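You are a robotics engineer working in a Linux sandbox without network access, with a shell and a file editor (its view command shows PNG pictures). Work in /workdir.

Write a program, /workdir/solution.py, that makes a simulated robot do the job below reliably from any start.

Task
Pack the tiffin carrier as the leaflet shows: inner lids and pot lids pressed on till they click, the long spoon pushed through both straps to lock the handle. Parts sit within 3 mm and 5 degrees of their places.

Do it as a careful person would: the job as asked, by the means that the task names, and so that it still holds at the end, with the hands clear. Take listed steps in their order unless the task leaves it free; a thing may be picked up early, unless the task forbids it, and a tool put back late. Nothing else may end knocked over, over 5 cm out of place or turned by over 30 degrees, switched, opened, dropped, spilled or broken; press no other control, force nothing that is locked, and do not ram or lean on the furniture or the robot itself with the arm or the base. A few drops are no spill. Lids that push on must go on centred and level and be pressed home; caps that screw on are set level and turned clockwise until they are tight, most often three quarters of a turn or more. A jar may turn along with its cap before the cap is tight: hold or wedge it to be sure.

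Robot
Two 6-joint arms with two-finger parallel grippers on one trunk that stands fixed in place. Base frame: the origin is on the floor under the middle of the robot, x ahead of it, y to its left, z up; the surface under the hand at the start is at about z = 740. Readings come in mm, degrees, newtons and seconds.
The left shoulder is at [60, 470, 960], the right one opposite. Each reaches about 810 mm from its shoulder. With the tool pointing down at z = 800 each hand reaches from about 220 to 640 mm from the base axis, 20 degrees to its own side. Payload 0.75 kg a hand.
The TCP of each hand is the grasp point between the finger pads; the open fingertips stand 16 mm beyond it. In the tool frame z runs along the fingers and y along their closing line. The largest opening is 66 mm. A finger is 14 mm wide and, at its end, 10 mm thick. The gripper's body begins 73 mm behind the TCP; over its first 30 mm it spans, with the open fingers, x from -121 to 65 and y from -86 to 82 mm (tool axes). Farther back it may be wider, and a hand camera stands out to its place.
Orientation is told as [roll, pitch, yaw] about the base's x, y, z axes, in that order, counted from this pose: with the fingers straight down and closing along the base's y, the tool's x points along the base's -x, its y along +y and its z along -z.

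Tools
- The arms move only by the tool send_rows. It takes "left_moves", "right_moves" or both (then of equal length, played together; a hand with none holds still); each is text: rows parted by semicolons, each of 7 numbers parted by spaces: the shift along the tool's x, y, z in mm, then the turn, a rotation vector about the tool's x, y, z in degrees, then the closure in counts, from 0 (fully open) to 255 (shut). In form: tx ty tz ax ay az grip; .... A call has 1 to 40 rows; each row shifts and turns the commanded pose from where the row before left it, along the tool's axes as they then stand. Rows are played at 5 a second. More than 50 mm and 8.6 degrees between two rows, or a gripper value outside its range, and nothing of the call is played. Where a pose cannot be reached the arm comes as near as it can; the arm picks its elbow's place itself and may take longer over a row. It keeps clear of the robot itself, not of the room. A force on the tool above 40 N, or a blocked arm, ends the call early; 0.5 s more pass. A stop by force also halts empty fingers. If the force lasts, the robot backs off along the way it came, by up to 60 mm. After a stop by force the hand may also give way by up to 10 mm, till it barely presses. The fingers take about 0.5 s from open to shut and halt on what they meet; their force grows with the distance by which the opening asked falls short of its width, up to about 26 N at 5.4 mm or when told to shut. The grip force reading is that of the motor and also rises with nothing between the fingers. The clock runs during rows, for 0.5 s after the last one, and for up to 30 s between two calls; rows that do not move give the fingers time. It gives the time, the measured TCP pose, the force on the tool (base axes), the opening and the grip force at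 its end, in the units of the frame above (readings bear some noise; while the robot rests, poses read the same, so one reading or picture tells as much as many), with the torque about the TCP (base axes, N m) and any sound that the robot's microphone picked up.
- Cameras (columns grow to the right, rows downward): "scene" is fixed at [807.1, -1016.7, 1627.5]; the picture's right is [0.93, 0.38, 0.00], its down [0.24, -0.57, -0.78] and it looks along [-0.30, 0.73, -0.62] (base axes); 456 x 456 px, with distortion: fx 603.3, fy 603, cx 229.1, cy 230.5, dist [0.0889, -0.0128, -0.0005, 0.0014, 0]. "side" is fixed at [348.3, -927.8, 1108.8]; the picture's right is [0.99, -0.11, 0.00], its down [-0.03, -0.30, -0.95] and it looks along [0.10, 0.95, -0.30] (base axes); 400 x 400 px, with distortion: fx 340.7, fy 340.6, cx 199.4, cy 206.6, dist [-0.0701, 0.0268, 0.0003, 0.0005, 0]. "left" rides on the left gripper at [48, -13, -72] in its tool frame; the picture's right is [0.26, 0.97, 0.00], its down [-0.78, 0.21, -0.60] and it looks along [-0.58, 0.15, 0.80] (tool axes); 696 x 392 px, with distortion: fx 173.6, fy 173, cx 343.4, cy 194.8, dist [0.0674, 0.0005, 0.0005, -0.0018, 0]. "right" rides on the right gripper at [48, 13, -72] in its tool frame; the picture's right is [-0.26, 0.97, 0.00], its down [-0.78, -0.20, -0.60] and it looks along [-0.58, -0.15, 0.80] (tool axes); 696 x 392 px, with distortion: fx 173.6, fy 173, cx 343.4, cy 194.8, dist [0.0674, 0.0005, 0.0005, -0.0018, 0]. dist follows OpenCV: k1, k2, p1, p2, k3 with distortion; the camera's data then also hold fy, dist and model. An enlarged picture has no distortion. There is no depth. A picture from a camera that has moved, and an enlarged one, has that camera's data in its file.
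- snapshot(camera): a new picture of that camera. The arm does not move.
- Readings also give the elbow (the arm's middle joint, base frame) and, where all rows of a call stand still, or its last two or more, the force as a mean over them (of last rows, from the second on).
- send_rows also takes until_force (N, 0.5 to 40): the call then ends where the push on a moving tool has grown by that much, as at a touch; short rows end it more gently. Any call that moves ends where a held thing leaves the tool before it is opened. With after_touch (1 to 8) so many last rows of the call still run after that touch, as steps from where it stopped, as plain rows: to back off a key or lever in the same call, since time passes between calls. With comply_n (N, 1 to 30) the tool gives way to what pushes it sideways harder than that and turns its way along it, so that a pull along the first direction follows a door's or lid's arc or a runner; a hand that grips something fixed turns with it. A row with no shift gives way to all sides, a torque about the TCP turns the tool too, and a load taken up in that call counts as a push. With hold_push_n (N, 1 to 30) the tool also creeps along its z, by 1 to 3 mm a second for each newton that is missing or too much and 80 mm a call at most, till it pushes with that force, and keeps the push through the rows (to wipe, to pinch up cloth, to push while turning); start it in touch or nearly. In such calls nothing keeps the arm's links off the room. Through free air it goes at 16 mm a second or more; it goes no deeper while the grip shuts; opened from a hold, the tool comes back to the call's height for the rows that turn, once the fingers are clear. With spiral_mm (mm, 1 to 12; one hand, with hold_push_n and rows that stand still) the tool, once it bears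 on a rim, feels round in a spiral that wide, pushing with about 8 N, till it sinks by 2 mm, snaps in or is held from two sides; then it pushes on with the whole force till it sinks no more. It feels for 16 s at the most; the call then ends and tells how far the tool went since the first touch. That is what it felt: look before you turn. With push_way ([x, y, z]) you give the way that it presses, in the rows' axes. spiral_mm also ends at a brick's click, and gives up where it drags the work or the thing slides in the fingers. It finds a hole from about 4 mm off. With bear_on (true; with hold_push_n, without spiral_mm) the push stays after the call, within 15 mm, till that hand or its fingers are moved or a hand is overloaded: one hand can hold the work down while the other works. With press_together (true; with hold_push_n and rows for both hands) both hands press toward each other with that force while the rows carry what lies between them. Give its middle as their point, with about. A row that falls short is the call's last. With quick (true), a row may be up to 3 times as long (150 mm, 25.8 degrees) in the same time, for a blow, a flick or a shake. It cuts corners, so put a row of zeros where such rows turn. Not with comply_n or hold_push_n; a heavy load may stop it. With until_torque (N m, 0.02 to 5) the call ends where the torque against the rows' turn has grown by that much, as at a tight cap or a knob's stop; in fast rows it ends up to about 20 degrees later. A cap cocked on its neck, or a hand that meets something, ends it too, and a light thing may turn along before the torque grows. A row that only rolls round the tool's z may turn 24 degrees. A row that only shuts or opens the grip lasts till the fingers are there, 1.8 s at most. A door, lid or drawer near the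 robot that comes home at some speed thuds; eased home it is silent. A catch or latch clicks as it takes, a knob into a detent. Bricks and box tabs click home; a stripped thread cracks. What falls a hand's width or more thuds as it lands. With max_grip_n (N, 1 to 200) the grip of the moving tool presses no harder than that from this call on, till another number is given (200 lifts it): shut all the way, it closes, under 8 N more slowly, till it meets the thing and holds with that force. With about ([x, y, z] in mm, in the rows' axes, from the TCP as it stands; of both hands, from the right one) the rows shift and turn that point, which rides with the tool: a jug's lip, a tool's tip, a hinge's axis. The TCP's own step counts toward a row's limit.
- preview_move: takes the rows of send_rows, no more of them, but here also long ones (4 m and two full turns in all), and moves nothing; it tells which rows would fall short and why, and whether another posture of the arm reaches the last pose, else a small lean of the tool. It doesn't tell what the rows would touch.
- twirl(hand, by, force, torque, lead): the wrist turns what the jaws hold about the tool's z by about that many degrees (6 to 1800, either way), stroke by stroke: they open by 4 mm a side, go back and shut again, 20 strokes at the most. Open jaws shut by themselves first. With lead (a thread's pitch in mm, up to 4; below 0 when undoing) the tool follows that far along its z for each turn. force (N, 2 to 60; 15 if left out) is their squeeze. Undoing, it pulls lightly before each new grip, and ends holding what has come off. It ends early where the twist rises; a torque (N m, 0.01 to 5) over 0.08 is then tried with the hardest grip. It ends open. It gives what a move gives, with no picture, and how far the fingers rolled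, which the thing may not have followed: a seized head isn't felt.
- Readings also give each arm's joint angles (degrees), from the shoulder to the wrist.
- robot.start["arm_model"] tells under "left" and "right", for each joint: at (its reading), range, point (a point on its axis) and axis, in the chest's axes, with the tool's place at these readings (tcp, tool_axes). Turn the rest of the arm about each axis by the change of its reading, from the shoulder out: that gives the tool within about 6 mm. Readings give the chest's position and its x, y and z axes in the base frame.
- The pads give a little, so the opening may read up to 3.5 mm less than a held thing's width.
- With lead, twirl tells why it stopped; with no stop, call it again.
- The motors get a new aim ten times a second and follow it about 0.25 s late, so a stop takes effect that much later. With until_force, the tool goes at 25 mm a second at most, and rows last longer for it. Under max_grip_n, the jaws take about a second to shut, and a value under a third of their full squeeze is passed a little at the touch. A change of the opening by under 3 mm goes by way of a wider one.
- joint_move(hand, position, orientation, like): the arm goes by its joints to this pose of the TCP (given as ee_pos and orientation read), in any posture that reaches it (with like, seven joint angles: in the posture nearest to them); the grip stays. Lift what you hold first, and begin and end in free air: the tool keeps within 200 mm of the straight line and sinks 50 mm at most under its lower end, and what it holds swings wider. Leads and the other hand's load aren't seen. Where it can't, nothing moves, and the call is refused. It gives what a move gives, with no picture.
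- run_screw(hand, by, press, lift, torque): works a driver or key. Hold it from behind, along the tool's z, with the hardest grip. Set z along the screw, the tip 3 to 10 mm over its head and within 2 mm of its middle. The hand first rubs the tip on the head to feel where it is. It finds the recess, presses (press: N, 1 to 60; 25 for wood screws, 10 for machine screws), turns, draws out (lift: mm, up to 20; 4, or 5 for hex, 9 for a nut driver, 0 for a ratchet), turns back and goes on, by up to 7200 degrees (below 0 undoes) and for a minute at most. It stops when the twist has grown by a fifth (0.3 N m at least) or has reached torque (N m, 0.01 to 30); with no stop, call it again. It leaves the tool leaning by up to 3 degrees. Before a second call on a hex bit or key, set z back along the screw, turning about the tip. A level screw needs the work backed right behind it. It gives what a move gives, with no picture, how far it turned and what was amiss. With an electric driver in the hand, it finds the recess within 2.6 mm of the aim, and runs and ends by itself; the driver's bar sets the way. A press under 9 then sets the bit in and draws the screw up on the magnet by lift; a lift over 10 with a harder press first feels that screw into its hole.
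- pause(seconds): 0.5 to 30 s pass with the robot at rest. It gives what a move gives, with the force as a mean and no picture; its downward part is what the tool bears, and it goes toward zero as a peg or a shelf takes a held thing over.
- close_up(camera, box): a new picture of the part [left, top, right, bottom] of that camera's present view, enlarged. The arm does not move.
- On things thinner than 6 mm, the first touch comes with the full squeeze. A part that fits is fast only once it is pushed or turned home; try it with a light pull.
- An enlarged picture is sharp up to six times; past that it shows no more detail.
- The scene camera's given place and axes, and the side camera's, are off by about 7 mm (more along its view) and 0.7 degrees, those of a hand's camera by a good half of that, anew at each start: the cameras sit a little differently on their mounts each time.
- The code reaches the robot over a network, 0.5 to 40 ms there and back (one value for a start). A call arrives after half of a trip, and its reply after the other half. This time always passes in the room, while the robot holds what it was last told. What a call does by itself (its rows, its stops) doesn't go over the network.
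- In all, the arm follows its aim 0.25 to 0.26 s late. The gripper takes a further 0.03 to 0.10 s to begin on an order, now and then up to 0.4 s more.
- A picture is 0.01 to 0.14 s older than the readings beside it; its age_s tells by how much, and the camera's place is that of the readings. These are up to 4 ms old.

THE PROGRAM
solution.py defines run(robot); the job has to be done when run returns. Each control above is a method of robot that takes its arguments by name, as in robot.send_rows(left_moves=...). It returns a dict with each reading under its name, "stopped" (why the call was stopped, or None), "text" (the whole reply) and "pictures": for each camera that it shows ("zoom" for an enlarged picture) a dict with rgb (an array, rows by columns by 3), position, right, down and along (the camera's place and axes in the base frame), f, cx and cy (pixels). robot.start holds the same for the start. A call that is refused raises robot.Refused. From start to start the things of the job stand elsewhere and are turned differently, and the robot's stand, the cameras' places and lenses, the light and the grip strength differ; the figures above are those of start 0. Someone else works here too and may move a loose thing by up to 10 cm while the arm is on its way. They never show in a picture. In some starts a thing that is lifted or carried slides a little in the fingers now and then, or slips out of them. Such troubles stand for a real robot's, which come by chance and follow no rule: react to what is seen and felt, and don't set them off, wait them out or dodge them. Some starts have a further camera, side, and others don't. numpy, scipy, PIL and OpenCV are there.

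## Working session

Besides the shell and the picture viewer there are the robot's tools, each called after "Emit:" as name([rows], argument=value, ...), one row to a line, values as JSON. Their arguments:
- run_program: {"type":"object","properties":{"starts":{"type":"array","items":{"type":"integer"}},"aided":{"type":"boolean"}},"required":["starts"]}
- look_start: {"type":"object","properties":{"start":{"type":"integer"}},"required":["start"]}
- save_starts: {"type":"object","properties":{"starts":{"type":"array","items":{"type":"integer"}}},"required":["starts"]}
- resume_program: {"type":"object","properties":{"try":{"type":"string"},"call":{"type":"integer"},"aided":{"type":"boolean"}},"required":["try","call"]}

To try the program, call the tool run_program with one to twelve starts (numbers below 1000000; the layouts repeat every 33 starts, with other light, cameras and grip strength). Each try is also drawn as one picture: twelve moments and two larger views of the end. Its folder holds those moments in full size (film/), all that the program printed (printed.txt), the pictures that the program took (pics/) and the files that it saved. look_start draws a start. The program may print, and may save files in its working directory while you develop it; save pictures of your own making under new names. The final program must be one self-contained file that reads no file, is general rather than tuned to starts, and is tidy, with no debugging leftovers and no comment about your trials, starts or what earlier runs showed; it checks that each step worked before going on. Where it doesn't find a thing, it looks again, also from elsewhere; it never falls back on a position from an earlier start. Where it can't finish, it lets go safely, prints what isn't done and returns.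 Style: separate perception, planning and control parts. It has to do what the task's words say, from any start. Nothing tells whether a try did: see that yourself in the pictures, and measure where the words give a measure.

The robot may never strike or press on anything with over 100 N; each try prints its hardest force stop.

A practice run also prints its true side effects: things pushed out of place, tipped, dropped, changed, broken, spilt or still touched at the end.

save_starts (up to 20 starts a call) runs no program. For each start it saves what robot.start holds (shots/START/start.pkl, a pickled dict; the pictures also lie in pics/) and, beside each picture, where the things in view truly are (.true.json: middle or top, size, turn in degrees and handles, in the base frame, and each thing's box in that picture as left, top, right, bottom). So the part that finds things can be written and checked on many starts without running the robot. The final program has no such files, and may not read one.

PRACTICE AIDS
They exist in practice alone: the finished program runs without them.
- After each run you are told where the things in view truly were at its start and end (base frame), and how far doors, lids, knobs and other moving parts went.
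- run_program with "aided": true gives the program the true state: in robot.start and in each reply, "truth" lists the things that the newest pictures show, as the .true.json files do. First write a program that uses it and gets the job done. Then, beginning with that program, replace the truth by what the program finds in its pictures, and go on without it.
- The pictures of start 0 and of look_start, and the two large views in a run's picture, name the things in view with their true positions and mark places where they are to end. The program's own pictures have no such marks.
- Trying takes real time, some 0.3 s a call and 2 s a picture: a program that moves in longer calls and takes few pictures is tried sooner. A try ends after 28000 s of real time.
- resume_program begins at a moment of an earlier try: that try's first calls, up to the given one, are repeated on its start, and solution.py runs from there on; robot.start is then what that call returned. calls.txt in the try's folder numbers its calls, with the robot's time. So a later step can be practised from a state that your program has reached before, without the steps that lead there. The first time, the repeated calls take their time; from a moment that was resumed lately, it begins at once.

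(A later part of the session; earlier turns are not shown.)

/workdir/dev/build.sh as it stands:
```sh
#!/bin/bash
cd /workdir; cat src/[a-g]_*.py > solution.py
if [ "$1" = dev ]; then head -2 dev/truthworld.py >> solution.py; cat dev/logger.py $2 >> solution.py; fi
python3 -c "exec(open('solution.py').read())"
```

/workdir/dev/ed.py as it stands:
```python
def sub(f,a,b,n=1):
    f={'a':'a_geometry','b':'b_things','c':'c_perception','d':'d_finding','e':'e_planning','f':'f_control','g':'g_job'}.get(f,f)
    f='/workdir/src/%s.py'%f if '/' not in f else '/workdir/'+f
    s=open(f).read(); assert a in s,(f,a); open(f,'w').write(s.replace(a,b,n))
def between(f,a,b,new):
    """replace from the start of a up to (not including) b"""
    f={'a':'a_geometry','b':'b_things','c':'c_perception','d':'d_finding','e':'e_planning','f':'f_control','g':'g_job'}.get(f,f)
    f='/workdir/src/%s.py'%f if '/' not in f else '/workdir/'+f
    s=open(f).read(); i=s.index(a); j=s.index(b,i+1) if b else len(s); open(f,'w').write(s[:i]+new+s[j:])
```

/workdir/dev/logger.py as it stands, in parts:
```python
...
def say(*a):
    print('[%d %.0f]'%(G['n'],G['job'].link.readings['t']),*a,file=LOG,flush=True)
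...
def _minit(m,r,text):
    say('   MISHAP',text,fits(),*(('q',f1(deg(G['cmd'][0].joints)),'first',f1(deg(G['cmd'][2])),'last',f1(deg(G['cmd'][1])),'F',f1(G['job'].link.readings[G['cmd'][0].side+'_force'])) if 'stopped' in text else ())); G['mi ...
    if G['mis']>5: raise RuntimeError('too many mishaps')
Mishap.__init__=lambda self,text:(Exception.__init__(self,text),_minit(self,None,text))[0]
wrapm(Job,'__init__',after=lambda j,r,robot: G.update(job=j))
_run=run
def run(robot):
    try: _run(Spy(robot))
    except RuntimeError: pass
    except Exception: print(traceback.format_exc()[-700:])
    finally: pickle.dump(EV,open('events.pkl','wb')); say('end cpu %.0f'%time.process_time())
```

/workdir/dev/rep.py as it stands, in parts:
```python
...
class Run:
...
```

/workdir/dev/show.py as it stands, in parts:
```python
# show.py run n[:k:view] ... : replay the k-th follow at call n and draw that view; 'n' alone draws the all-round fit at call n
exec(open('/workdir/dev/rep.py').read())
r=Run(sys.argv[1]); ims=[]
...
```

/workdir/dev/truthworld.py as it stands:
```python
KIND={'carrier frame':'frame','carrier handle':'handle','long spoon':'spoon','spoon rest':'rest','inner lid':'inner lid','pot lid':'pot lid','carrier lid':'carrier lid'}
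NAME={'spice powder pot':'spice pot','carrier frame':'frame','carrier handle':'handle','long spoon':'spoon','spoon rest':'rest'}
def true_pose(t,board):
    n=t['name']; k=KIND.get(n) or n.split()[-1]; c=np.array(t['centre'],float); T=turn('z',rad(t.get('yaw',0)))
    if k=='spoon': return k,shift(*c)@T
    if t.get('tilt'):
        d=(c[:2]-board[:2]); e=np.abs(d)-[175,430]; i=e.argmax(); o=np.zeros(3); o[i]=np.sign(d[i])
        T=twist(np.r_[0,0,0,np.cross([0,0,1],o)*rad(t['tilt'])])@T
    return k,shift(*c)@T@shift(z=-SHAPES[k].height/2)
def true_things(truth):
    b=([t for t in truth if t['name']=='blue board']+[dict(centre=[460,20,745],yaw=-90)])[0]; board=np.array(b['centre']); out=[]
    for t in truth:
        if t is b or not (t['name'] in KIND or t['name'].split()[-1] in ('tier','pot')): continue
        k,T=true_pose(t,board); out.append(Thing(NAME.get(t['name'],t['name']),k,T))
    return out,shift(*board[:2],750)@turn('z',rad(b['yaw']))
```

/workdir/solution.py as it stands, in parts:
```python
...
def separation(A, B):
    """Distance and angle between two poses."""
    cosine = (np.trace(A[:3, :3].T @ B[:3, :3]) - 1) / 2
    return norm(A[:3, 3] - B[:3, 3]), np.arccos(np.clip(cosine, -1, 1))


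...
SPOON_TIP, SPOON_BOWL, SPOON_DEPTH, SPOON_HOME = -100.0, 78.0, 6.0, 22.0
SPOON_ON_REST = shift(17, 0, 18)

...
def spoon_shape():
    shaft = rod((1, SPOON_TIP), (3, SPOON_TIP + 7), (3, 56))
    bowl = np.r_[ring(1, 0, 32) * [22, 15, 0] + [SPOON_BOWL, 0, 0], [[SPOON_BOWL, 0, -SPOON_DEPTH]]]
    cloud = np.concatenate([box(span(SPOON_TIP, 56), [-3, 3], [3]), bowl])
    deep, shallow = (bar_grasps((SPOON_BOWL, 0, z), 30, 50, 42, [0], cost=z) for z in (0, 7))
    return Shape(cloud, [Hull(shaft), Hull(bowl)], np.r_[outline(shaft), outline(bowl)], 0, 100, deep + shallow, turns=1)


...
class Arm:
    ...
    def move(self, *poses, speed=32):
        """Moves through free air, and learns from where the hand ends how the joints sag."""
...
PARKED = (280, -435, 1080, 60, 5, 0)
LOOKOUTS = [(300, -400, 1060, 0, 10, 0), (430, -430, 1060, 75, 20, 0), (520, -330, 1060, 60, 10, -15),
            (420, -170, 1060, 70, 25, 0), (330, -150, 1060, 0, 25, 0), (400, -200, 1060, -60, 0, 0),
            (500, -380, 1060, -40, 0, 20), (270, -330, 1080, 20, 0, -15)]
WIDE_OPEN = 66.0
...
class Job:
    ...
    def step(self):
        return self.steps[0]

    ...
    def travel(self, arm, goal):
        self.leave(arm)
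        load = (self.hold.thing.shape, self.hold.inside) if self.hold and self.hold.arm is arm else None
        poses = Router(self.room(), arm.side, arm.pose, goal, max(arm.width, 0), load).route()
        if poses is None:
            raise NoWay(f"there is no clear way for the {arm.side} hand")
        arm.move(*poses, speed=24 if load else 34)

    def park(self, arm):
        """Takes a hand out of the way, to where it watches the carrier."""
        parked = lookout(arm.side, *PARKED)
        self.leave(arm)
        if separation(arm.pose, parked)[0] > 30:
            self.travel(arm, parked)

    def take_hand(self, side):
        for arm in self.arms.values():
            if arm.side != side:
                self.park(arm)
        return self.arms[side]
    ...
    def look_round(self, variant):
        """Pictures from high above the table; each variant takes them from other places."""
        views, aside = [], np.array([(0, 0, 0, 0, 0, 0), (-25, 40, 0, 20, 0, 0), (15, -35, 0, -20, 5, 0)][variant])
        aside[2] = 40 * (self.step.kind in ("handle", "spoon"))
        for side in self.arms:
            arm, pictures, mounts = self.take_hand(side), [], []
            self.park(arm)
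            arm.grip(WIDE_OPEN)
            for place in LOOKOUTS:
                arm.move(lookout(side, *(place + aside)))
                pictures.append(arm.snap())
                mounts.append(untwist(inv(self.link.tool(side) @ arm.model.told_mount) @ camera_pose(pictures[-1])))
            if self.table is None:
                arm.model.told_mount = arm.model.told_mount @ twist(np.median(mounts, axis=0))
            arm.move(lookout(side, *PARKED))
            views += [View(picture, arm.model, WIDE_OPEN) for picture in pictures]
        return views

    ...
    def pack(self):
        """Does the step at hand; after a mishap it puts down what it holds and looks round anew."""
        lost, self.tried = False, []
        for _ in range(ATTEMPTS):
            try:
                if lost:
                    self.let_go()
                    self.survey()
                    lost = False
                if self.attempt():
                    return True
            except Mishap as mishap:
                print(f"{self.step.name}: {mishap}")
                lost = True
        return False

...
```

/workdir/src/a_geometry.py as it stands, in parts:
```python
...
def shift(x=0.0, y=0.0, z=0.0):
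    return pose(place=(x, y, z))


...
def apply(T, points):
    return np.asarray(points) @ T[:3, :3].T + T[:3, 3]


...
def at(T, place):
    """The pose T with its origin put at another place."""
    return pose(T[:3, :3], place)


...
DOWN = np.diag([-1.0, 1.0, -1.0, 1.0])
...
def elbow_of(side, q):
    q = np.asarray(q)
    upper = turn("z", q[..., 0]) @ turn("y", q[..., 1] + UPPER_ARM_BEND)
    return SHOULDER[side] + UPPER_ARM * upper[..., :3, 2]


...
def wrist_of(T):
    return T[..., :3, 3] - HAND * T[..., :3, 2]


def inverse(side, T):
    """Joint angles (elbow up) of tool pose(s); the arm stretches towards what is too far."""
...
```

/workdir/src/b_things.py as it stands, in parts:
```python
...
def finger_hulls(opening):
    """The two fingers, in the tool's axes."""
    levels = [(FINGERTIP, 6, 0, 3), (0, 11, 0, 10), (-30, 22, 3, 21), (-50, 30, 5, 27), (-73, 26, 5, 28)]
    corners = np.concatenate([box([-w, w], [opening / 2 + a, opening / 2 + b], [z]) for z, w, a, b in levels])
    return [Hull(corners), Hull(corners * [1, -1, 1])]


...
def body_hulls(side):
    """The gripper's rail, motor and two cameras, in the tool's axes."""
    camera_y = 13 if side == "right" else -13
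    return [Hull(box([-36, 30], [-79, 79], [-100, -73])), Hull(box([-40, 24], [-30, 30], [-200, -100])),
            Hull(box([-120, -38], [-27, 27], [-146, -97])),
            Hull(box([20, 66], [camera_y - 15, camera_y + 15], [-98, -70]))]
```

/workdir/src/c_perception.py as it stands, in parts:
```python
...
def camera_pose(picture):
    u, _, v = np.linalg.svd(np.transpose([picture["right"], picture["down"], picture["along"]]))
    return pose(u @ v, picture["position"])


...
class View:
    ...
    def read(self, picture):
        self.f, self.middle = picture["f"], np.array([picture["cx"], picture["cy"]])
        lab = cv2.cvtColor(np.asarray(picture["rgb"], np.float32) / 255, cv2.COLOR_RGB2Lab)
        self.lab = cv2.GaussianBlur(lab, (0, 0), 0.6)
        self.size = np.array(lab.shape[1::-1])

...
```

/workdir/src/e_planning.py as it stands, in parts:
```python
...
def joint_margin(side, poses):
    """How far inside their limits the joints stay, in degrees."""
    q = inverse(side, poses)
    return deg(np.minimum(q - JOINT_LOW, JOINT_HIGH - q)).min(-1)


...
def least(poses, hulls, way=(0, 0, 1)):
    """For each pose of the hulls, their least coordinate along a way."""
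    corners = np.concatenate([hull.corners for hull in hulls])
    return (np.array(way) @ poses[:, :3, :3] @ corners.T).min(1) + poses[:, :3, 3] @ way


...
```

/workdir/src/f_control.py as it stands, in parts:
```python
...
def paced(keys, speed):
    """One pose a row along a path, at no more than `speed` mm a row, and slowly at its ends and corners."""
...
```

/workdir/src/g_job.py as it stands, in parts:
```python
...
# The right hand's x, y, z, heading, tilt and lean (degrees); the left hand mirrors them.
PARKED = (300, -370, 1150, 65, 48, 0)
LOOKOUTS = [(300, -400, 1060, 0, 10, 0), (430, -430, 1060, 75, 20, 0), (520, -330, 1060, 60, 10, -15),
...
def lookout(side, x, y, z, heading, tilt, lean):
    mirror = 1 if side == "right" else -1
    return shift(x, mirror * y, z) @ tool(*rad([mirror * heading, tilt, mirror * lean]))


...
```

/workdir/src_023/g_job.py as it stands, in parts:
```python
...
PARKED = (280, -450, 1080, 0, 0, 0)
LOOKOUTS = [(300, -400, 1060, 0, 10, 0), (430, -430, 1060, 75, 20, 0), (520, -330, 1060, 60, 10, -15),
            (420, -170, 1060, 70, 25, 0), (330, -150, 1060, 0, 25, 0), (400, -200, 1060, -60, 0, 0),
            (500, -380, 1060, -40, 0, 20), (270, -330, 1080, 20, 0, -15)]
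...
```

```bash
cd /workdir; export OMP_NUM_THREADS=1; cat > /tmp/t6.py <<'E'
exec(open('/workdir/dev/rep.py').read())
side='left'; P=lookout(side,*PARKED)
def rep(name,keys):
    T=paced(keys,32); q=inverse(side,T); c=np.concatenate([h.corners for h in body_hulls(side)])
    print(name,len(T),'margin %.0f'%joint_margin(side,T).min(),'elbow y %.0f wrist y %.0f body y %.0f'%(elbow_of(side,q)[:,1].max(),wrist_of(T)[:,1].max(),max(apply(x,c)[:,1].max() for x in T)),'low %.0f'%least(T,finger_hulls(66)).min(),'dq',deg(np.abs(np.diff(q,axis=0)).max(0)))
print(deg(inverse(side,P)),wrist_of(P),elbow_of(side,inverse(side,P)))
S=shift(332,119,998)@DOWN
rep('start',[S,at(S,[332,119,1075]),P])
for a in [(0,0,0,0,0,0),(-25,40,0,20,0,0),(15,-35,0,-20,5,0)]:
  for dz in (0,40):
    a=np.array(a); a[2]=dz
    rep('round',[P]+[lookout(side,*(p+a)) for p in LOOKOUTS]+[P])
    rep('  ends',[lookout(side,*(LOOKOUTS[-1]+a)),P,lookout(side,*(LOOKOUTS[0]+a))])
# nearest approach of the working hand to the parked one in run 025
pts=np.concatenate([h.corners for h in body_hulls(side)+finger_hulls(66)])
for name in ['025_start0','025_start4','025_start10','025_start16']:
    r=Run(name); best=[]
    for k,n,e in r.ev:
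        if k=='pic' and e['cam']!='scene':
            o='left' if e['cam']=='right' else 'right'; C=camera_pose(e); m=[x for kk,nn,x in r.ev if kk=='follow'][0]
            best.append((norm(apply(lookout(o,*PARKED),pts)-C[:3,3],axis=1).min(),n))
    print(name,sorted(best)[:3])
E
python3 /tmp/t6.py
```

```text
[ 11.1 -33.7 115.9 -46.4  85.1  74.8] [ 237.2  504.7 1283.8] [ -54.5  447.6 1242.8]
start 21 margin 20 elbow y 511 wrist y 505 body y 532 low 990 dq [ 9.3  6.2  6.9  8.1  4.9 14.4]
round 110 margin 20 elbow y 523 wrist y 505 body y 532 low 1033 dq [ 7.4  3.2  3.8  8.7  3.7 11.6]
  ends 30 margin 21 elbow y 524 wrist y 504 body y 532 low 1043 dq [ 7.4  3.1  1.4  8.7  3.7 11.8]
round 109 margin 13 elbow y 521 wrist y 505 body y 532 low 1073 dq [ 7.4  3.2  4.1  8.7  4.5 11.7]
  ends 30 margin 14 elbow y 522 wrist y 504 body y 532 low 1083 dq [ 7.4  3.1  2.1  8.7  4.4 11.7]
round 105 margin 23 elbow y 536 wrist y 505 body y 532 low 1033 dq [ 9.7  3.8  3.9 10.   4.2 12.8]
  ends 25 margin 24 elbow y 536 wrist y 503 body y 531 low 1043 dq [10.   3.7  1.7 10.2  4.2 13.1]
round 105 margin 14 elbow y 533 wrist y 505 body y 532 low 1073 dq [ 9.7  3.8  4.4 10.   5.  12.4]
  ends 25 margin 17 elbow y 533 wrist y 503 body y 531 low 1083 dq [10.   3.7  2.6 10.2  5.  12.9]
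round 114 margin 22 elbow y 521 wrist y 534 body y 569 low 1032 dq [ 5.8  3.4  4.4  7.5  4.6 11.7]
  ends 34 margin 22 elbow y 520 wrist y 504 body y 532 low 1043 dq [ 5.8  2.7  1.1  7.7  3.3 11.3]
round 114 margin 13 elbow y 518 wrist y 534 body y 569 low 1072 dq [ 5.8  3.5  4.5  7.5  4.7 11. ]
  ends 34 margin 15 elbow y 518 wrist y 504 body y 532 low 1083 dq [ 5.8  2.6  1.8  7.7  3.9 11.1]
025_start0 [(np.float64(348.4939886099392), 313), (np.float64(348.5205024860298), 312), (np.float64(352.39194467871005), 338)]
025_start4 [(np.float64(361.50316593660807), 56), (np.float64(361.50316593660807), 57), (np.float64(369.2918919193708), 60)]
025_start10 [(np.float64(365.11443078718554), 488), (np.float64(368.6805554613396), 239), (np.float64(368.8104496284641), 238)]
025_start16 [(np.float64(348.19449343018357), 327), (np.float64(348.19449343018357), 328), (np.float64(353.1887169717132), 342)]
```

```bash
cd /workdir; export OMP_NUM_THREADS=1; cat > /tmp/t7.py <<'E'
exec(open('/tmp/t6.py').read().split("print(deg(inverse")[0])
for PARKED,L0 in (((300,-370,1150,65,48,0),(300,-400,1060,0,10,0)),((310,-375,1140,65,46,0),(320,-420,1060,0,10,0))):
 P=lookout(side,*PARKED); LOOKOUTS[0]=L0; S=shift(332,119,998)@DOWN
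 rep('start',[S,at(S,[332,119,1075]),P])
 for a in [(0,0,0,0,0,0),(25,20,0,20,0,0),(15,-10,0,-20,5,0)]:
  for dz in (0,40):
    a=np.array(a); a[2]=dz
    rep('round',[P]+[lookout(side,*(p+a)) for p in LOOKOUTS]+[P])
    print('     ',[int(elbow_of(side,inverse(side,lookout(side,*(p+a))))[1]) for p in LOOKOUTS])
E
python3 /tmp/t7.py; grep -n "^PARKED" src_023/g_job.py runs/025_start0/solution.py
```

```text
start 21 margin 20 elbow y 511 wrist y 505 body y 532 low 990 dq [ 9.3  6.2  6.9  8.1  4.9 14.4]
round 110 margin 20 elbow y 523 wrist y 505 body y 532 low 1033 dq [ 7.4  3.2  3.8  8.7  3.7 11.6]
      [496, 473, 431, 415, 409, 385, 460, 491]
round 109 margin 13 elbow y 521 wrist y 505 body y 532 low 1073 dq [ 7.4  3.2  4.1  8.7  4.5 11.7]
      [495, 474, 429, 414, 408, 381, 460, 488]
round 105 margin 20 elbow y 515 wrist y 505 body y 532 low 1033 dq [ 8.3  3.7  3.6  9.6  3.6 11.3]
      [487, 472, 424, 390, 405, 364, 455, 481]
round 105 margin 10 elbow y 513 wrist y 505 body y 532 low 1073 dq [ 8.3  3.7  4.   9.6  4.4 11.3]
      [486, 472, 422, 388, 404, 357, 454, 478]
round 114 margin 20 elbow y 523 wrist y 509 body y 544 low 1032 dq [ 6.3  3.8  5.   7.8  4.9 11.7]
      [498, 474, 430, 425, 387, 377, 455, 485]
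round 114 margin 11 elbow y 521 wrist y 509 body y 544 low 1072 dq [ 6.3  3.9  5.1  7.9  5.  11.6]
      [497, 474, 428, 426, 387, 372, 455, 483]
start 21 margin 20 elbow y 506 wrist y 505 body y 533 low 990 dq [ 9.   6.   6.9  7.9  4.9 14.9]
round 109 margin 20 elbow y 520 wrist y 505 body y 533 low 1033 dq [ 7.2  3.   3.8  8.5  3.9 11.8]
      [485, 473, 431, 415, 409, 385, 460, 491]
round 109 margin 13 elbow y 518 wrist y 505 body y 533 low 1073 dq [ 7.2  3.2  4.1  8.5  4.6 11.8]
      [484, 474, 429, 414, 408, 381, 460, 488]
round 104 margin 20 elbow y 512 wrist y 505 body y 533 low 1033 dq [ 8.3  3.7  3.7  9.4  3.9 11.5]
      [479, 472, 424, 390, 405, 364, 455, 481]
round 104 margin 11 elbow y 510 wrist y 505 body y 533 low 1073 dq [ 8.3  3.5  4.2  9.4  4.5 11.5]
      [478, 472, 422, 388, 404, 357, 454, 478]
round 113 margin 19 elbow y 520 wrist y 508 body y 543 low 1032 dq [ 6.3  3.8  5.   7.8  4.9 11.9]
      [486, 474, 430, 425, 387, 377, 455, 485]
round 113 margin 11 elbow y 518 wrist y 508 body y 543 low 1072 dq [ 6.3  3.9  5.1  7.8  5.1 11.9]
      [485, 474, 428, 426, 387, 372, 455, 483]
src_023/g_job.py:8:PARKED = (280, -450, 1080, 0, 0, 0)
runs/025_start0/solution.py:1792:PARKED = (280, -435, 1080, 60, 5, 0)
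```

```bash
cd /workdir; export OMP_NUM_THREADS=1; cat > /tmp/e4.py <<'E'
exec(open('/workdir/dev/ed.py').read())
sub('g','PARKED = (300, -370, 1150, 65, 48, 0)','PARKED = (310, -375, 1140, 65, 46, 0)')
sub('g','[(300, -400, 1060, 0, 10, 0),','[(320, -420, 1060, 0, 10, 0),')
sub('g','(270, -330, 1080, 20, 0, -15)]','(290, -330, 1080, 20, 0, -15)]')
sub('g','(-25, 40, 0, 20, 0, 0), (15, -35, 0, -20, 5, 0)]','(25, 20, 0, 20, 0, 0), (15, -10, 0, -20, 5, 0)]')
sub('g','''        if separation(arm.pose, parked)[0] > 30:
            self.travel(arm, parked)
''','''        try:
            if separation(arm.pose, parked)[0] > 30:
                self.travel(arm, parked)
        except NoWay:
            arm.move(shift(z=60) @ arm.pose, speed=6)
            self.travel(arm, parked)
''')
sub('g','''            except Mishap as mishap:
                print(f"{self.step.name}: {mishap}")''','''            except Exception as mishap:
                print(f"{self.step.name}: {mishap}")''')
sub('g','''            except Mishap as mishap:
                print(mishap)

''','''            except Exception as mishap:
                print(mishap)

''')
sub('g','''    except Mishap as mishap:
        print(mishap)
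    print("Not''','''    except Exception as mishap:
        print(mishap)
    print("Not''')
sub('b','SPOON_ON_REST = shift(17, 0, 18)','SPOON_ON_REST = shift(17, 0, 19)')
sub('b','cost=z) for z in (0, 7))','cost=z) for z in (0, 5.5))')
sub('dev/logger.py',"raise RuntimeError('too many mishaps')","raise Abort()")
sub('dev/logger.py',"if G['mis']>5","if G['mis']>7")
sub('dev/logger.py',"except RuntimeError: pass","except Abort: print('aborted')")
sub('dev/logger.py',"_run=run\n",'''class Abort(BaseException): pass
def traced(name):
    old=getattr(Job,name)
    def new(self,*a):
        try: return old(self,*a)
        except Mishap: raise
        except Exception:
            say('   BUG',traceback.format_exc()[-900:]); G['mis']=G.get('mis',0)+2
            if G['mis']>7: raise Abort()
            raise
    setattr(Job,name,new)
for _n in('attempt','survey','let_go'): traced(_n)
_run=run
''')
E
python3 /tmp/e4.py; dev/build.sh dev; python3 -m pyflakes solution.py 2>/dev/null | head; grep -n "SPOON_LIFTS" src/*
```

```text
src/d_finding.py:144:SPOON_LIFTS = SPOON_ON_REST[2, 3], SPOON_DEPTH - 2
src/d_finding.py:193:        for lift in SPOON_LIFTS if kind == "spoon" else (0, -7):
```

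Emit:
run_program(starts=[2,7,9,11,12,19,22,23,27,28,30,31], aided=true)

```text
start 2: the program ran to its end; ended at 1005 s after 763 calls; force stops 0; side effects: none; picture: runs/026_start2/film.png
truly, at the start (base frame, mm): carrier frame middle [460.0, -27.0, 875.0], turned -90.0 degrees; rice tier middle [594.0, -188.0, 777.0], turned -90.0 degrees; dal tier middle [596.0, 132.0, 777.0], turned -90.0 degrees; rasam tier middle [620.0, 280.0, 777.0], turned 78.0 degrees; empty tier middle [463.0, -162.0, 777.0], turned -89.0 degrees; spice powder pot middle [623.0, -296.0, 762.0], turned 79.0 degrees; cashew pot middle [603.0, -436.0, 762.0], turned -148.0 degrees; carrier lid middle [615.0, -28.0, 764.0], turned -90.0 degrees; carrier handle middle [337.0, -209.0, 777.0], turned 105.0 degrees; long spoon middle [357.0, -19.0, 768.0], turned -90.0 degrees; inner lid middle [446.0, 133.0, 758.0], turned -90.0 degrees; inner lid middle [446.0, 283.0, 758.0], turned -90.0 degrees; pot lid middle [434.0, -436.0, 760.0], turned -127.0 degrees; pot lid middle [485.0, -289.0, 760.0], turned 8.0 degrees; spoon rest middle [357.0, -2.0, 760.0], turned -90.0 degrees; blue board middle [505.0, -28.0, 745.0], turned -90.0 degrees
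truly, at the end (base frame, mm): carrier frame middle [460.0, -27.0, 875.0], turned -90.0 degrees; rice tier middle [459.0, -26.0, 781.0], turned -30.0 degrees; dal tier middle [459.0, -26.0, 830.0], turned -110.0 degrees; rasam tier middle [458.0, -27.0, 879.0], turned 29.0 degrees; empty tier middle [459.0, -28.0, 928.0], turned -87.0 degrees; spice powder pot middle [458.0, -1.0, 918.0], turned 99.0 degrees; cashew pot middle [460.0, -55.0, 918.0], turned -107.0 degrees; carrier lid middle [460.0, -28.0, 964.0], turned -144.0 degrees; carrier handle middle [461.0, -26.0, 1005.0], turned 90.0 degrees; long spoon middle [461.0, -48.0, 983.0], turned -90.0 degrees; inner lid middle [459.0, -26.0, 843.0], turned -101.0 degrees; inner lid middle [458.0, -27.0, 892.0], turned -140.0 degrees; pot lid middle [458.0, -1.0, 937.0], turned -122.0 degrees; pot lid middle [460.0, -55.0, 937.0], turned 18.0 degrees; orange t-shirt middle [439.0, 562.0, 778.0]
spoon: the spoon does not show on the carrier
The carrier is packed.

start 7: the program ran to its end; ended at 1675 s after 960 calls; force stops 0; side effects: none; picture: runs/026_start7/film.png
truly, at the start (base frame, mm): carrier frame middle [465.0, 20.0, 875.0], turned -90.0 degrees; rice tier middle [600.0, -140.0, 777.0], turned -90.0 degrees; dal tier middle [600.0, 180.0, 777.0], turned -90.0 degrees; rasam tier middle [568.0, 354.0, 777.0], turned -156.0 degrees; empty tier middle [450.0, -140.0, 777.0], turned -90.0 degrees; spice powder pot middle [659.0, -248.0, 762.0], turned 177.0 degrees; cashew pot middle [518.0, -420.0, 759.0], turned -158.0 degrees; carrier lid middle [620.0, 20.0, 764.0], turned -90.0 degrees; carrier handle middle [385.0, -280.0, 777.0], turned -90.0 degrees; long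 spoon middle [362.0, 28.0, 768.0], turned -90.0 degrees; inner lid middle [450.0, 180.0, 758.0], turned -90.0 degrees; inner lid middle [373.0, 317.0, 758.0], turned -164.0 degrees; pot lid middle [475.0, -335.0, 760.0], turned -90.0 degrees; pot lid middle [475.0, -255.0, 760.0], turned -90.0 degrees; spoon rest middle [362.0, 45.0, 760.0], turned -90.0 degrees; blue board middle [510.0, 20.0, 745.0], turned -90.0 degrees
truly, at the end (base frame, mm): carrier frame middle [464.0, 19.0, 875.0], turned -90.0 degrees; rice tier middle [464.0, 19.0, 781.0], turned -69.0 degrees; dal tier middle [463.0, 20.0, 830.0], turned -121.0 degrees; rasam tier middle [462.0, 20.0, 879.0], turned 149.0 degrees; empty tier middle [462.0, 20.0, 928.0], turned -129.0 degrees; spice powder pot middle [462.0, 45.0, 918.0], turned -46.0 degrees; cashew pot middle [464.0, -6.0, 918.0], turned -144.0 degrees; carrier lid middle [462.0, 20.0, 964.0], turned -51.0 degrees; carrier handle middle [464.0, 20.0, 1005.0], turned 90.0 degrees; long spoon middle [465.0, -2.0, 983.0], turned -90.0 degrees; inner lid middle [463.0, 20.0, 843.0], turned -102.0 degrees; inner lid middle [462.0, 20.0, 892.0], turned 146.0 degrees; pot lid middle [462.0, 45.0, 937.0], turned -100.0 degrees; pot lid middle [464.0, -6.0, 937.0], turned -92.0 degrees
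spice pot: the spice pot is not in the fingers
The carrier is packed.

start 9: the program ran to its end; ended at 1100 s after 770 calls; force stops 0; side effects: none; picture: runs/026_start9/film.png
truly, at the start (base frame, mm): carrier frame middle [465.0, 70.0, 875.0], turned -90.0 degrees; rice tier middle [600.0, -90.0, 777.0], turned -90.0 degrees; dal tier middle [600.0, 230.0, 777.0], turned -90.0 degrees; rasam tier middle [631.0, 371.0, 777.0], turned -84.0 degrees; empty tier middle [461.0, -75.0, 777.0], turned 175.0 degrees; spice powder pot middle [563.0, -228.0, 762.0], turned -123.0 degrees; cashew pot middle [496.0, -359.0, 762.0], turned -50.0 degrees; carrier lid middle [620.0, 70.0, 764.0], turned -90.0 degrees; carrier handle middle [385.0, -230.0, 777.0], turned -90.0 degrees; long spoon middle [362.0, 78.0, 768.0], turned -90.0 degrees; inner lid middle [450.0, 230.0, 758.0], turned -90.0 degrees; inner lid middle [431.0, 373.0, 758.0], turned -167.0 degrees; pot lid middle [582.0, -370.0, 757.0], turned -156.0 degrees; pot lid middle [475.0, -205.0, 760.0], turned -90.0 degrees; orange t-shirt middle [439.0, 662.0, 778.0]; blue plastic basin middle [545.0, 657.0, 765.0], turned -90.0 degrees
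truly, at the end (base frame, mm): carrier frame middle [465.0, 70.0, 875.0], turned -90.0 degrees; rice tier middle [465.0, 69.0, 781.0], turned -70.0 degrees; dal tier middle [466.0, 68.0, 830.0], turned -120.0 degrees; rasam tier middle [466.0, 68.0, 879.0], turned -124.0 degrees; empty tier middle [466.0, 69.0, 928.0], turned 176.0 degrees; spice powder pot middle [464.0, 94.0, 918.0], turned -80.0 degrees; cashew pot middle [466.0, 42.0, 918.0], turned -1.0 degrees; carrier lid middle [465.0, 69.0, 964.0], turned -27.0 degrees; carrier handle middle [465.0, 69.0, 1005.0], turned -90.0 degrees; long spoon middle [464.0, 46.0, 983.0], turned -90.0 degrees; inner lid middle [466.0, 68.0, 843.0], turned -100.0 degrees; inner lid middle [466.0, 68.0, 892.0], turned 163.0 degrees; pot lid middle [464.0, 94.0, 937.0], turned -15.0 degrees; pot lid middle [466.0, 42.0, 937.0], turned -90.0 degrees
The carrier is packed.

start 11: the program ran to its end; ended at 1936 s after 1225 calls; force stops 0; side effects: none; picture: runs/026_start11/film.png
truly, at the start (base frame, mm): carrier frame middle [415.0, 70.0, 875.0], turned -90.0 degrees; rice tier middle [586.0, -98.0, 777.0], turned 2.0 degrees; dal tier middle [609.0, 221.0, 777.0], turned 1.0 degrees; rasam tier middle [640.0, 387.0, 776.0], turned 130.0 degrees; empty tier middle [400.0, -90.0, 777.0], turned -90.0 degrees; spice powder pot middle [515.0, -205.0, 762.0], turned -90.0 degrees; cashew pot middle [529.0, -276.0, 762.0], turned -163.0 degrees; carrier lid middle [570.0, 70.0, 764.0], turned -90.0 degrees; carrier handle middle [335.0, -230.0, 777.0], turned -90.0 degrees; long spoon middle [312.0, 78.0, 768.0], turned -90.0 degrees; inner lid middle [384.0, 274.0, 758.0], turned 59.0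 degrees; inner lid middle [331.0, 446.0, 758.0], turned 173.0 degrees; pot lid middle [441.0, -336.0, 760.0], turned -91.0 degrees; pot lid middle [422.0, -216.0, 760.0], turned 15.0 degrees; orange t-shirt middle [389.0, 662.0, 778.0]; blue plastic basin middle [495.0, 657.0, 765.0], turned -90.0 degrees
truly, at the end (base frame, mm): carrier frame middle [423.0, 166.0, 875.0], turned -88.0 degrees; rice tier middle [422.0, 166.0, 781.0], turned 37.0 degrees; dal tier middle [422.0, 167.0, 830.0], turned -18.0 degrees; rasam tier middle [422.0, 167.0, 879.0], turned 119.0 degrees; empty tier middle [423.0, 168.0, 928.0], turned -88.0 degrees; spice powder pot middle [422.0, 194.0, 918.0], turned -40.0 degrees; cashew pot middle [425.0, 142.0, 918.0], turned -135.0 degrees; carrier lid middle [422.0, 168.0, 964.0], turned -30.0 degrees; carrier handle middle [423.0, 167.0, 1005.0], turned 92.0 degrees; long spoon middle [422.0, 148.0, 984.0], turned -88.0 degrees; inner lid middle [422.0, 167.0, 843.0], turned 11.0 degrees; inner lid middle [422.0, 167.0, 892.0], turned 135.0 degrees; pot lid middle [422.0, 194.0, 937.0], turned 10.0 degrees; pot lid middle [425.0, 142.0, 937.0], turned -77.0 degrees
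spoon: the carrier is not where it was
spoon: the spoon does not show on the carrier
spoon: no hand can bring the spoon to its place
spoon: the spoon is not in the fingers
spoon: the spoon does not show on the carrier
spoon: the spoon was not found
spoon: no hand can bring the spoon to its place
aborted

start 12: the program ran to its end; ended at 1126 s after 805 calls; force stops 0; side effects: none; picture: runs/026_start12/film.png
truly, at the start (base frame, mm): carrier frame middle [465.0, -30.0, 875.0], turned -90.0 degrees; rice tier middle [600.0, -190.0, 777.0], turned -90.0 degrees; dal tier middle [648.0, 112.0, 777.0], turned -93.0 degrees; rasam tier middle [562.0, 282.0, 777.0], turned 104.0 degrees; empty tier middle [450.0, -190.0, 777.0], turned -90.0 degrees; spice powder pot middle [322.0, -221.0, 759.0], turned -54.0 degrees; cashew pot middle [543.0, -401.0, 762.0], turned 97.0 degrees; carrier lid middle [620.0, -30.0, 764.0], turned -90.0 degrees; carrier handle middle [385.0, -330.0, 777.0], turned -90.0 degrees; long spoon middle [362.0, -22.0, 768.0], turned -90.0 degrees; inner lid middle [450.0, 130.0, 758.0], turned -90.0 degrees; inner lid middle [364.0, 306.0, 758.0], turned -32.0 degrees; pot lid middle [475.0, -385.0, 760.0], turned -90.0 degrees; pot lid middle [475.0, -305.0, 760.0], turned -90.0 degrees; spoon rest middle [362.0, -5.0, 760.0], turned -90.0 degrees; blue board middle [510.0, -30.0, 745.0], turned -90.0 degrees
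truly, at the end (base frame, mm): carrier frame middle [465.0, -29.0, 875.0], turned -90.0 degrees; rice tier middle [465.0, -28.0, 781.0], turned -69.0 degrees; dal tier middle [465.0, -28.0, 830.0], turned -83.0 degrees; rasam tier middle [464.0, -28.0, 879.0], turned 44.0 degrees; empty tier middle [464.0, -29.0, 928.0], turned -80.0 degrees; spice powder pot middle [464.0, -3.0, 918.0], turned -165.0 degrees; cashew pot middle [463.0, -56.0, 918.0], turned 151.0 degrees; carrier lid middle [465.0, -29.0, 964.0], turned -141.0 degrees; carrier handle middle [464.0, -29.0, 1005.0], turned 90.0 degrees; long spoon middle [465.0, -52.0, 983.0], turned -91.0 degrees; inner lid middle [465.0, -28.0, 843.0], turned -89.0 degrees; inner lid middle [464.0, -28.0, 892.0], turned -95.0 degrees; pot lid middle [464.0, -3.0, 937.0], turned -91.0 degrees; pot lid middle [463.0, -56.0, 937.0], turned -52.0 degrees; orange t-shirt middle [439.0, 562.0, 778.0]
handle: the handle does not show on the carrier
The carrier is packed.

start 19: the program ran to its end; ended at 1613 s after 1117 calls; force stops 0; side effects: none; picture: runs/026_start19/film.png
truly, at the start (base frame, mm): carrier frame middle [465.0, 70.0, 875.0], turned -90.0 degrees; rice tier middle [600.0, -90.0, 777.0], turned -90.0 degrees; dal tier middle [647.0, 227.0, 777.0], turned -145.0 degrees; rasam tier middle [616.0, 413.0, 777.0], turned -102.0 degrees; empty tier middle [450.0, -90.0, 777.0], turned -90.0 degrees; spice powder pot middle [579.0, -214.0, 762.0], turned 6.0 degrees; cashew pot middle [650.0, -368.0, 760.0], turned -168.0 degrees; carrier lid middle [620.0, 70.0, 764.0], turned -90.0 degrees; carrier handle middle [342.0, -133.0, 777.0], turned -104.0 degrees; long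 spoon middle [362.0, 78.0, 768.0], turned -90.0 degrees; inner lid middle [351.0, 256.0, 758.0], turned -171.0 degrees; inner lid middle [405.0, 424.0, 758.0], turned -143.0 degrees; pot lid middle [512.0, -339.0, 760.0], turned 20.0 degrees; pot lid middle [475.0, -205.0, 760.0], turned -90.0 degrees; spoon rest middle [362.0, 95.0, 760.0], turned -90.0 degrees; blue board middle [510.0, 70.0, 745.0], turned -90.0 degrees
truly, at the end (base frame, mm): carrier frame middle [467.0, 70.0, 875.0], turned -89.0 degrees; rice tier middle [466.0, 70.0, 781.0], turned -77.0 degrees; dal tier middle [466.0, 71.0, 830.0], turned -164.0 degrees; rasam tier middle [466.0, 71.0, 879.0], turned -100.0 degrees; empty tier middle [465.0, 72.0, 928.0], turned -87.0 degrees; spice powder pot middle [465.0, 97.0, 918.0], turned -2.0 degrees; cashew pot middle [467.0, 47.0, 918.0], turned -68.0 degrees; carrier lid middle [465.0, 71.0, 964.0], turned -35.0 degrees; carrier handle middle [466.0, 71.0, 1005.0], turned -89.0 degrees; long spoon middle [468.0, 50.0, 983.0], turned -88.0 degrees; inner lid middle [466.0, 71.0, 843.0], turned 128.0 degrees; inner lid middle [466.0, 71.0, 892.0], turned 180.0 degrees; pot lid middle [465.0, 97.0, 937.0], turned 40.0 degrees; pot lid middle [467.0, 47.0, 937.0], turned -177.0 degrees
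rasam tier: something has been moved
handle: the handle does not show on the carrier
The carrier is packed.

start 22: the program ran to its end; ended at 1188 s after 823 calls; force stops 0; side effects: none; picture: runs/026_start22/film.png
truly, at the start (base frame, mm): carrier frame middle [422.0, 78.0, 875.0], turned 82.0 degrees; rice tier middle [550.0, -90.0, 777.0], turned -90.0 degrees; dal tier middle [614.0, 201.0, 777.0], turned 1.0 degrees; rasam tier middle [630.0, 351.0, 777.0], turned 97.0 degrees; empty tier middle [400.0, -90.0, 777.0], turned -90.0 degrees; spice powder pot middle [494.0, -224.0, 762.0], turned 13.0 degrees; cashew pot middle [395.0, -315.0, 762.0], turned 163.0 degrees; carrier lid middle [570.0, 70.0, 764.0], turned -90.0 degrees; carrier handle middle [335.0, -230.0, 777.0], turned -90.0 degrees; long spoon middle [312.0, 78.0, 768.0], turned -90.0 degrees; inner lid middle [474.0, 335.0, 758.0], turned 83.0 degrees; inner lid middle [318.0, 433.0, 758.0], turned -27.0 degrees; pot lid middle [468.0, -378.0, 755.0], turned -85.0 degrees; pot lid middle [425.0, -205.0, 760.0], turned -90.0 degrees; spoon rest middle [312.0, 95.0, 760.0], turned -90.0 degrees; blue board middle [460.0, 70.0, 745.0], turned -90.0 degrees
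truly, at the end (base frame, mm): carrier frame middle [421.0, 77.0, 875.0], turned 81.0 degrees; rice tier middle [422.0, 76.0, 781.0], turned -78.0 degrees; dal tier middle [422.0, 77.0, 830.0], turned -19.0 degrees; rasam tier middle [421.0, 77.0, 879.0], turned 59.0 degrees; empty tier middle [420.0, 77.0, 928.0], turned -80.0 degrees; spice powder pot middle [424.0, 102.0, 918.0], turned 39.0 degrees; cashew pot middle [414.0, 51.0, 918.0], turned 173.0 degrees; carrier lid middle [420.0, 77.0, 964.0], turned -24.0 degrees; carrier handle middle [422.0, 77.0, 1005.0], turned 82.0 degrees; long spoon middle [420.0, 57.0, 983.0], turned -99.0 degrees; inner lid middle [422.0, 77.0, 843.0], turned 35.0 degrees; inner lid middle [421.0, 77.0, 892.0], turned -65.0 degrees; pot lid middle [424.0, 102.0, 937.0], turned 37.0 degrees; pot lid middle [414.0, 51.0, 937.0], turned -129.0 degrees
The carrier is packed.

start 23: the program ran to its end; ended at 1364 s after 936 calls; force stops 0; side effects: none; picture: runs/026_start23/film.png
truly, at the start (base frame, mm): carrier frame middle [426.0, -2.0, 875.0], turned 178.0 degrees; rice tier middle [550.0, -140.0, 777.0], turned -90.0 degrees; dal tier middle [621.0, 207.0, 777.0], turned 178.0 degrees; rasam tier middle [552.0, 377.0, 777.0], turned 61.0 degrees; empty tier middle [400.0, -140.0, 777.0], turned -90.0 degrees; spice powder pot middle [494.0, -253.0, 762.0], turned 85.0 degrees; cashew pot middle [574.0, -388.0, 762.0], turned -24.0 degrees; carrier lid middle [569.0, 44.0, 764.0], turned 82.0 degrees; carrier handle middle [335.0, -280.0, 777.0], turned -90.0 degrees; long spoon middle [312.0, 28.0, 768.0], turned -90.0 degrees; inner lid middle [400.0, 180.0, 758.0], turned -90.0 degrees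; inner lid middle [353.0, 361.0, 758.0], turned 176.0 degrees; pot lid middle [474.0, -357.0, 760.0], turned 121.0 degrees; pot lid middle [425.0, -255.0, 760.0], turned -90.0 degrees; spoon rest middle [312.0, 45.0, 760.0], turned -90.0 degrees; blue board middle [460.0, 20.0, 745.0], turned -90.0 degrees
truly, at the end (base frame, mm): carrier frame middle [422.0, 1.0, 875.0], turned -175.0 degrees; rice tier middle [422.0, 2.0, 781.0], turned -74.0 degrees; dal tier middle [423.0, 1.0, 830.0], turned 173.0 degrees; rasam tier middle [423.0, 2.0, 879.0], turned 34.0 degrees; empty tier middle [423.0, 3.0, 928.0], turned -127.0 degrees; spice powder pot middle [449.0, 4.0, 918.0], turned 115.0 degrees; cashew pot middle [396.0, 5.0, 918.0], turned 17.0 degrees; carrier lid middle [423.0, 4.0, 964.0], turned 67.0 degrees; carrier handle middle [422.0, 1.0, 1005.0], turned -176.0 degrees; long spoon middle [401.0, -1.0, 983.0], turned -175.0 degrees; inner lid middle [423.0, 1.0, 843.0], turned -76.0 degrees; inner lid middle [423.0, 2.0, 892.0], turned -99.0 degrees; pot lid middle [449.0, 4.0, 937.0], turned 112.0 degrees; pot lid middle [396.0, 5.0, 937.0], turned -54.0 degrees; orange t-shirt middle [389.0, 612.0, 778.0]
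carrier lid: the carrier lid does not show on the carrier
The carrier is packed.

start 27: the program ran to its end; ended at 1257 s after 858 calls; force stops 0; side effects: none; picture: runs/026_start27/film.png
truly, at the start (base frame, mm): carrier frame middle [415.0, 70.0, 875.0], turned -90.0 degrees; rice tier middle [578.0, -68.0, 777.0], turned 1.0 degrees; dal tier middle [599.0, 225.0, 777.0], turned -25.0 degrees; rasam tier middle [581.0, 404.0, 777.0], turned 82.0 degrees; empty tier middle [415.0, -77.0, 777.0], turned 179.0 degrees; spice powder pot middle [515.0, -205.0, 762.0], turned -90.0 degrees; cashew pot middle [512.0, -302.0, 762.0], turned -132.0 degrees; carrier lid middle [570.0, 70.0, 764.0], turned -90.0 degrees; carrier handle middle [257.0, -201.0, 767.0], turned 88.0 degrees; long spoon middle [312.0, 78.0, 768.0], turned -90.0 degrees; inner lid middle [400.0, 230.0, 758.0], turned -90.0 degrees; inner lid middle [419.0, 411.0, 758.0], turned 14.0 degrees; pot lid middle [416.0, -291.0, 760.0], turned -30.0 degrees; pot lid middle [425.0, -205.0, 760.0], turned -90.0 degrees; spoon rest middle [312.0, 95.0, 760.0], turned -90.0 degrees; blue board middle [460.0, 70.0, 745.0], turned -90.0 degrees
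truly, at the end (base frame, mm): carrier frame middle [415.0, 70.0, 875.0], turned -90.0 degrees; rice tier middle [415.0, 70.0, 781.0], turned -17.0 degrees; dal tier middle [414.0, 70.0, 830.0], turned -55.0 degrees; rasam tier middle [414.0, 71.0, 879.0], turned 33.0 degrees; empty tier middle [415.0, 71.0, 928.0], turned -179.0 degrees; spice powder pot middle [413.0, 95.0, 918.0], turned -54.0 degrees; cashew pot middle [415.0, 44.0, 918.0], turned -167.0 degrees; carrier lid middle [415.0, 71.0, 964.0], turned -31.0 degrees; carrier handle middle [415.0, 69.0, 1005.0], turned 90.0 degrees; long spoon middle [416.0, 47.0, 983.0], turned -90.0 degrees; inner lid middle [414.0, 70.0, 843.0], turned -106.0 degrees; inner lid middle [414.0, 71.0, 892.0], turned -26.0 degrees; pot lid middle [413.0, 95.0, 937.0], turned 52.0 degrees; pot lid middle [415.0, 44.0, 937.0], turned 163.0 degrees
handle: the handle does not show on the carrier
The carrier is packed.

start 28: the program ran to its end; ended at 1847 s after 1111 calls; force stops 0; side effects: none; picture: runs/026_start28/film.png
truly, at the start (base frame, mm): carrier frame middle [465.0, 70.0, 875.0], turned -90.0 degrees; rice tier middle [600.0, -90.0, 777.0], turned -90.0 degrees; dal tier middle [676.0, 273.0, 777.0], turned -32.0 degrees; rasam tier middle [604.0, 436.0, 777.0], turned 4.0 degrees; empty tier middle [450.0, -90.0, 777.0], turned -90.0 degrees; spice powder pot middle [592.0, -202.0, 762.0], turned -128.0 degrees; cashew pot middle [399.0, -356.0, 762.0], turned -140.0 degrees; carrier lid middle [620.0, 70.0, 764.0], turned -90.0 degrees; carrier handle middle [339.0, -187.0, 777.0], turned 97.0 degrees; long spoon middle [362.0, 78.0, 768.0], turned -90.0 degrees; inner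 lid middle [450.0, 230.0, 758.0], turned -90.0 degrees; inner lid middle [378.0, 433.0, 758.0], turned -104.0 degrees; pot lid middle [532.0, -340.0, 760.0], turned 56.0 degrees; pot lid middle [475.0, -205.0, 760.0], turned -90.0 degrees; spoon rest middle [362.0, 95.0, 760.0], turned -90.0 degrees; blue board middle [510.0, 70.0, 745.0], turned -90.0 degrees
truly, at the end (base frame, mm): carrier frame middle [465.0, 70.0, 875.0], turned -90.0 degrees; rice tier middle [464.0, 70.0, 781.0], turned -70.0 degrees; dal tier middle [463.0, 69.0, 830.0], turned -61.0 degrees; rasam tier middle [463.0, 70.0, 879.0], turned -35.0 degrees; empty tier middle [463.0, 70.0, 928.0], turned -75.0 degrees; spice powder pot middle [462.0, 98.0, 918.0], turned -48.0 degrees; cashew pot middle [462.0, 46.0, 918.0], turned -102.0 degrees; carrier lid middle [463.0, 71.0, 964.0], turned -32.0 degrees; carrier handle middle [465.0, 70.0, 1005.0], turned 89.0 degrees; long spoon middle [416.0, -100.0, 754.0], turned -107.0 degrees; inner lid middle [463.0, 69.0, 843.0], turned -108.0 degrees; inner lid middle [463.0, 70.0, 892.0], turned -152.0 degrees; pot lid middle [462.0, 98.0, 937.0], turned 154.0 degrees; pot lid middle [462.0, 46.0, 937.0], turned -72.0 degrees
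empty tier: the empty tier is not in the fingers
spice pot's lid: the pot lid is not where it was
spoon: stopped in row 16 (right hand): the held thing left the tool; the commanded pose is now the measured one
spoon: no hand can bring the spoon to its place
spoon: no hand can bring the spoon to its place
spoon: no hand can bring the spoon to its place
spoon: no hand can bring the spoon to its place
aborted

start 30: the program ran to its end; ended at 1243 s after 760 calls; force stops 0; side effects: none; picture: runs/026_start30/film.png
truly, at the start (base frame, mm): carrier frame middle [465.0, -30.0, 875.0], turned -90.0 degrees; rice tier middle [600.0, -190.0, 777.0], turned -90.0 degrees; dal tier middle [600.0, 130.0, 777.0], turned -90.0 degrees; rasam tier middle [640.0, 282.0, 777.0], turned 150.0 degrees; empty tier middle [450.0, -190.0, 777.0], turned -90.0 degrees; spice powder pot middle [565.0, -305.0, 762.0], turned -90.0 degrees; cashew pot middle [629.0, -448.0, 762.0], turned 94.0 degrees; carrier lid middle [611.0, -23.0, 764.0], turned -171.0 degrees; carrier handle middle [394.0, -415.0, 777.0], turned -67.0 degrees; long spoon middle [362.0, -22.0, 768.0], turned -90.0 degrees; inner lid middle [450.0, 130.0, 758.0], turned -90.0 degrees; inner lid middle [385.0, 286.0, 758.0], turned 119.0 degrees; pot lid middle [546.0, -415.0, 760.0], turned 159.0 degrees; pot lid middle [475.0, -305.0, 760.0], turned -90.0 degrees; spoon rest middle [362.0, -5.0, 760.0], turned -90.0 degrees; blue board middle [510.0, -30.0, 745.0], turned -90.0 degrees
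truly, at the end (base frame, mm): carrier frame middle [465.0, -29.0, 875.0], turned -90.0 degrees; rice tier middle [465.0, -30.0, 781.0], turned -68.0 degrees; dal tier middle [464.0, -29.0, 830.0], turned -61.0 degrees; rasam tier middle [464.0, -29.0, 879.0], turned 100.0 degrees; empty tier middle [463.0, -29.0, 928.0], turned -81.0 degrees; spice powder pot middle [464.0, -1.0, 918.0], turned -57.0 degrees; cashew pot middle [463.0, -55.0, 918.0], turned 149.0 degrees; carrier lid middle [611.0, -23.0, 764.0], turned -171.0 degrees; carrier handle middle [394.0, -415.0, 777.0], turned -67.0 degrees; long spoon middle [362.0, -22.0, 768.0], turned -90.0 degrees; inner lid middle [464.0, -29.0, 843.0], turned -98.0 degrees; inner lid middle [464.0, -29.0, 892.0], turned 68.0 degrees; pot lid middle [464.0, -1.0, 937.0], turned 169.0 degrees; pot lid middle [463.0, -55.0, 937.0], turned -80.0 degrees; orange t-shirt middle [439.0, 562.0, 778.0]
carrier lid: no hand can bring the carrier lid to its place
carrier lid: no hand can bring the carrier lid to its place
carrier lid: no hand can bring the carrier lid to its place
carrier lid: no hand can bring the carrier lid to its place
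carrier lid: no hand can bring the carrier lid to its place
carrier lid: no hand can bring the carrier lid to its place
carrier lid: no hand can bring the carrier lid to its place
aborted

start 31: the program ran to its end; ended at 1040 s after 714 calls; force stops 0; side effects: none; picture: runs/026_start31/film.png
truly, at the start (base frame, mm): carrier frame middle [415.0, -30.0, 875.0], turned -90.0 degrees; rice tier middle [550.0, -190.0, 777.0], turned -90.0 degrees; dal tier middle [670.0, 129.0, 773.0], turned -89.0 degrees; rasam tier middle [592.0, 330.0, 777.0], turned -153.0 degrees; empty tier middle [400.0, -190.0, 777.0], turned -90.0 degrees; spice powder pot middle [515.0, -305.0, 762.0], turned -90.0 degrees; cashew pot middle [510.0, -414.0, 762.0], turned 129.0 degrees; carrier lid middle [570.0, -30.0, 764.0], turned -90.0 degrees; carrier handle middle [335.0, -330.0, 777.0], turned -90.0 degrees; long spoon middle [312.0, -22.0, 768.0], turned -90.0 degrees; inner lid middle [431.0, 121.0, 758.0], turned 116.0 degrees; inner lid middle [385.0, 308.0, 758.0], turned -135.0 degrees; pot lid middle [601.0, -414.0, 760.0], turned -43.0 degrees; pot lid middle [425.0, -305.0, 760.0], turned -90.0 degrees; spoon rest middle [312.0, -5.0, 760.0], turned -90.0 degrees; blue board middle [460.0, -30.0, 745.0], turned -90.0 degrees
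truly, at the end (base frame, mm): carrier frame middle [401.0, -36.0, 875.0], turned -79.0 degrees; rice tier middle [400.0, -35.0, 781.0], turned -57.0 degrees; dal tier middle [400.0, -35.0, 830.0], turned -90.0 degrees; rasam tier middle [400.0, -35.0, 879.0], turned 158.0 degrees; empty tier middle [400.0, -35.0, 928.0], turned -77.0 degrees; spice powder pot middle [395.0, -9.0, 918.0], turned -71.0 degrees; cashew pot middle [405.0, -63.0, 918.0], turned -170.0 degrees; carrier lid middle [400.0, -36.0, 964.0], turned -129.0 degrees; carrier handle middle [401.0, -36.0, 1005.0], turned 101.0 degrees; long spoon middle [405.0, -56.0, 983.0], turned -79.0 degrees; inner lid middle [400.0, -35.0, 843.0], turned 116.0 degrees; inner lid middle [400.0, -35.0, 892.0], turned 175.0 degrees; pot lid middle [395.0, -9.0, 937.0], turned -4.0 degrees; pot lid middle [405.0, -63.0, 937.0], turned -80.0 degrees; orange t-shirt middle [389.0, 562.0, 778.0]
spoon: no hand can bring the spoon to its place
spoon: no hand can bring the spoon to its place
The carrier is packed.
```

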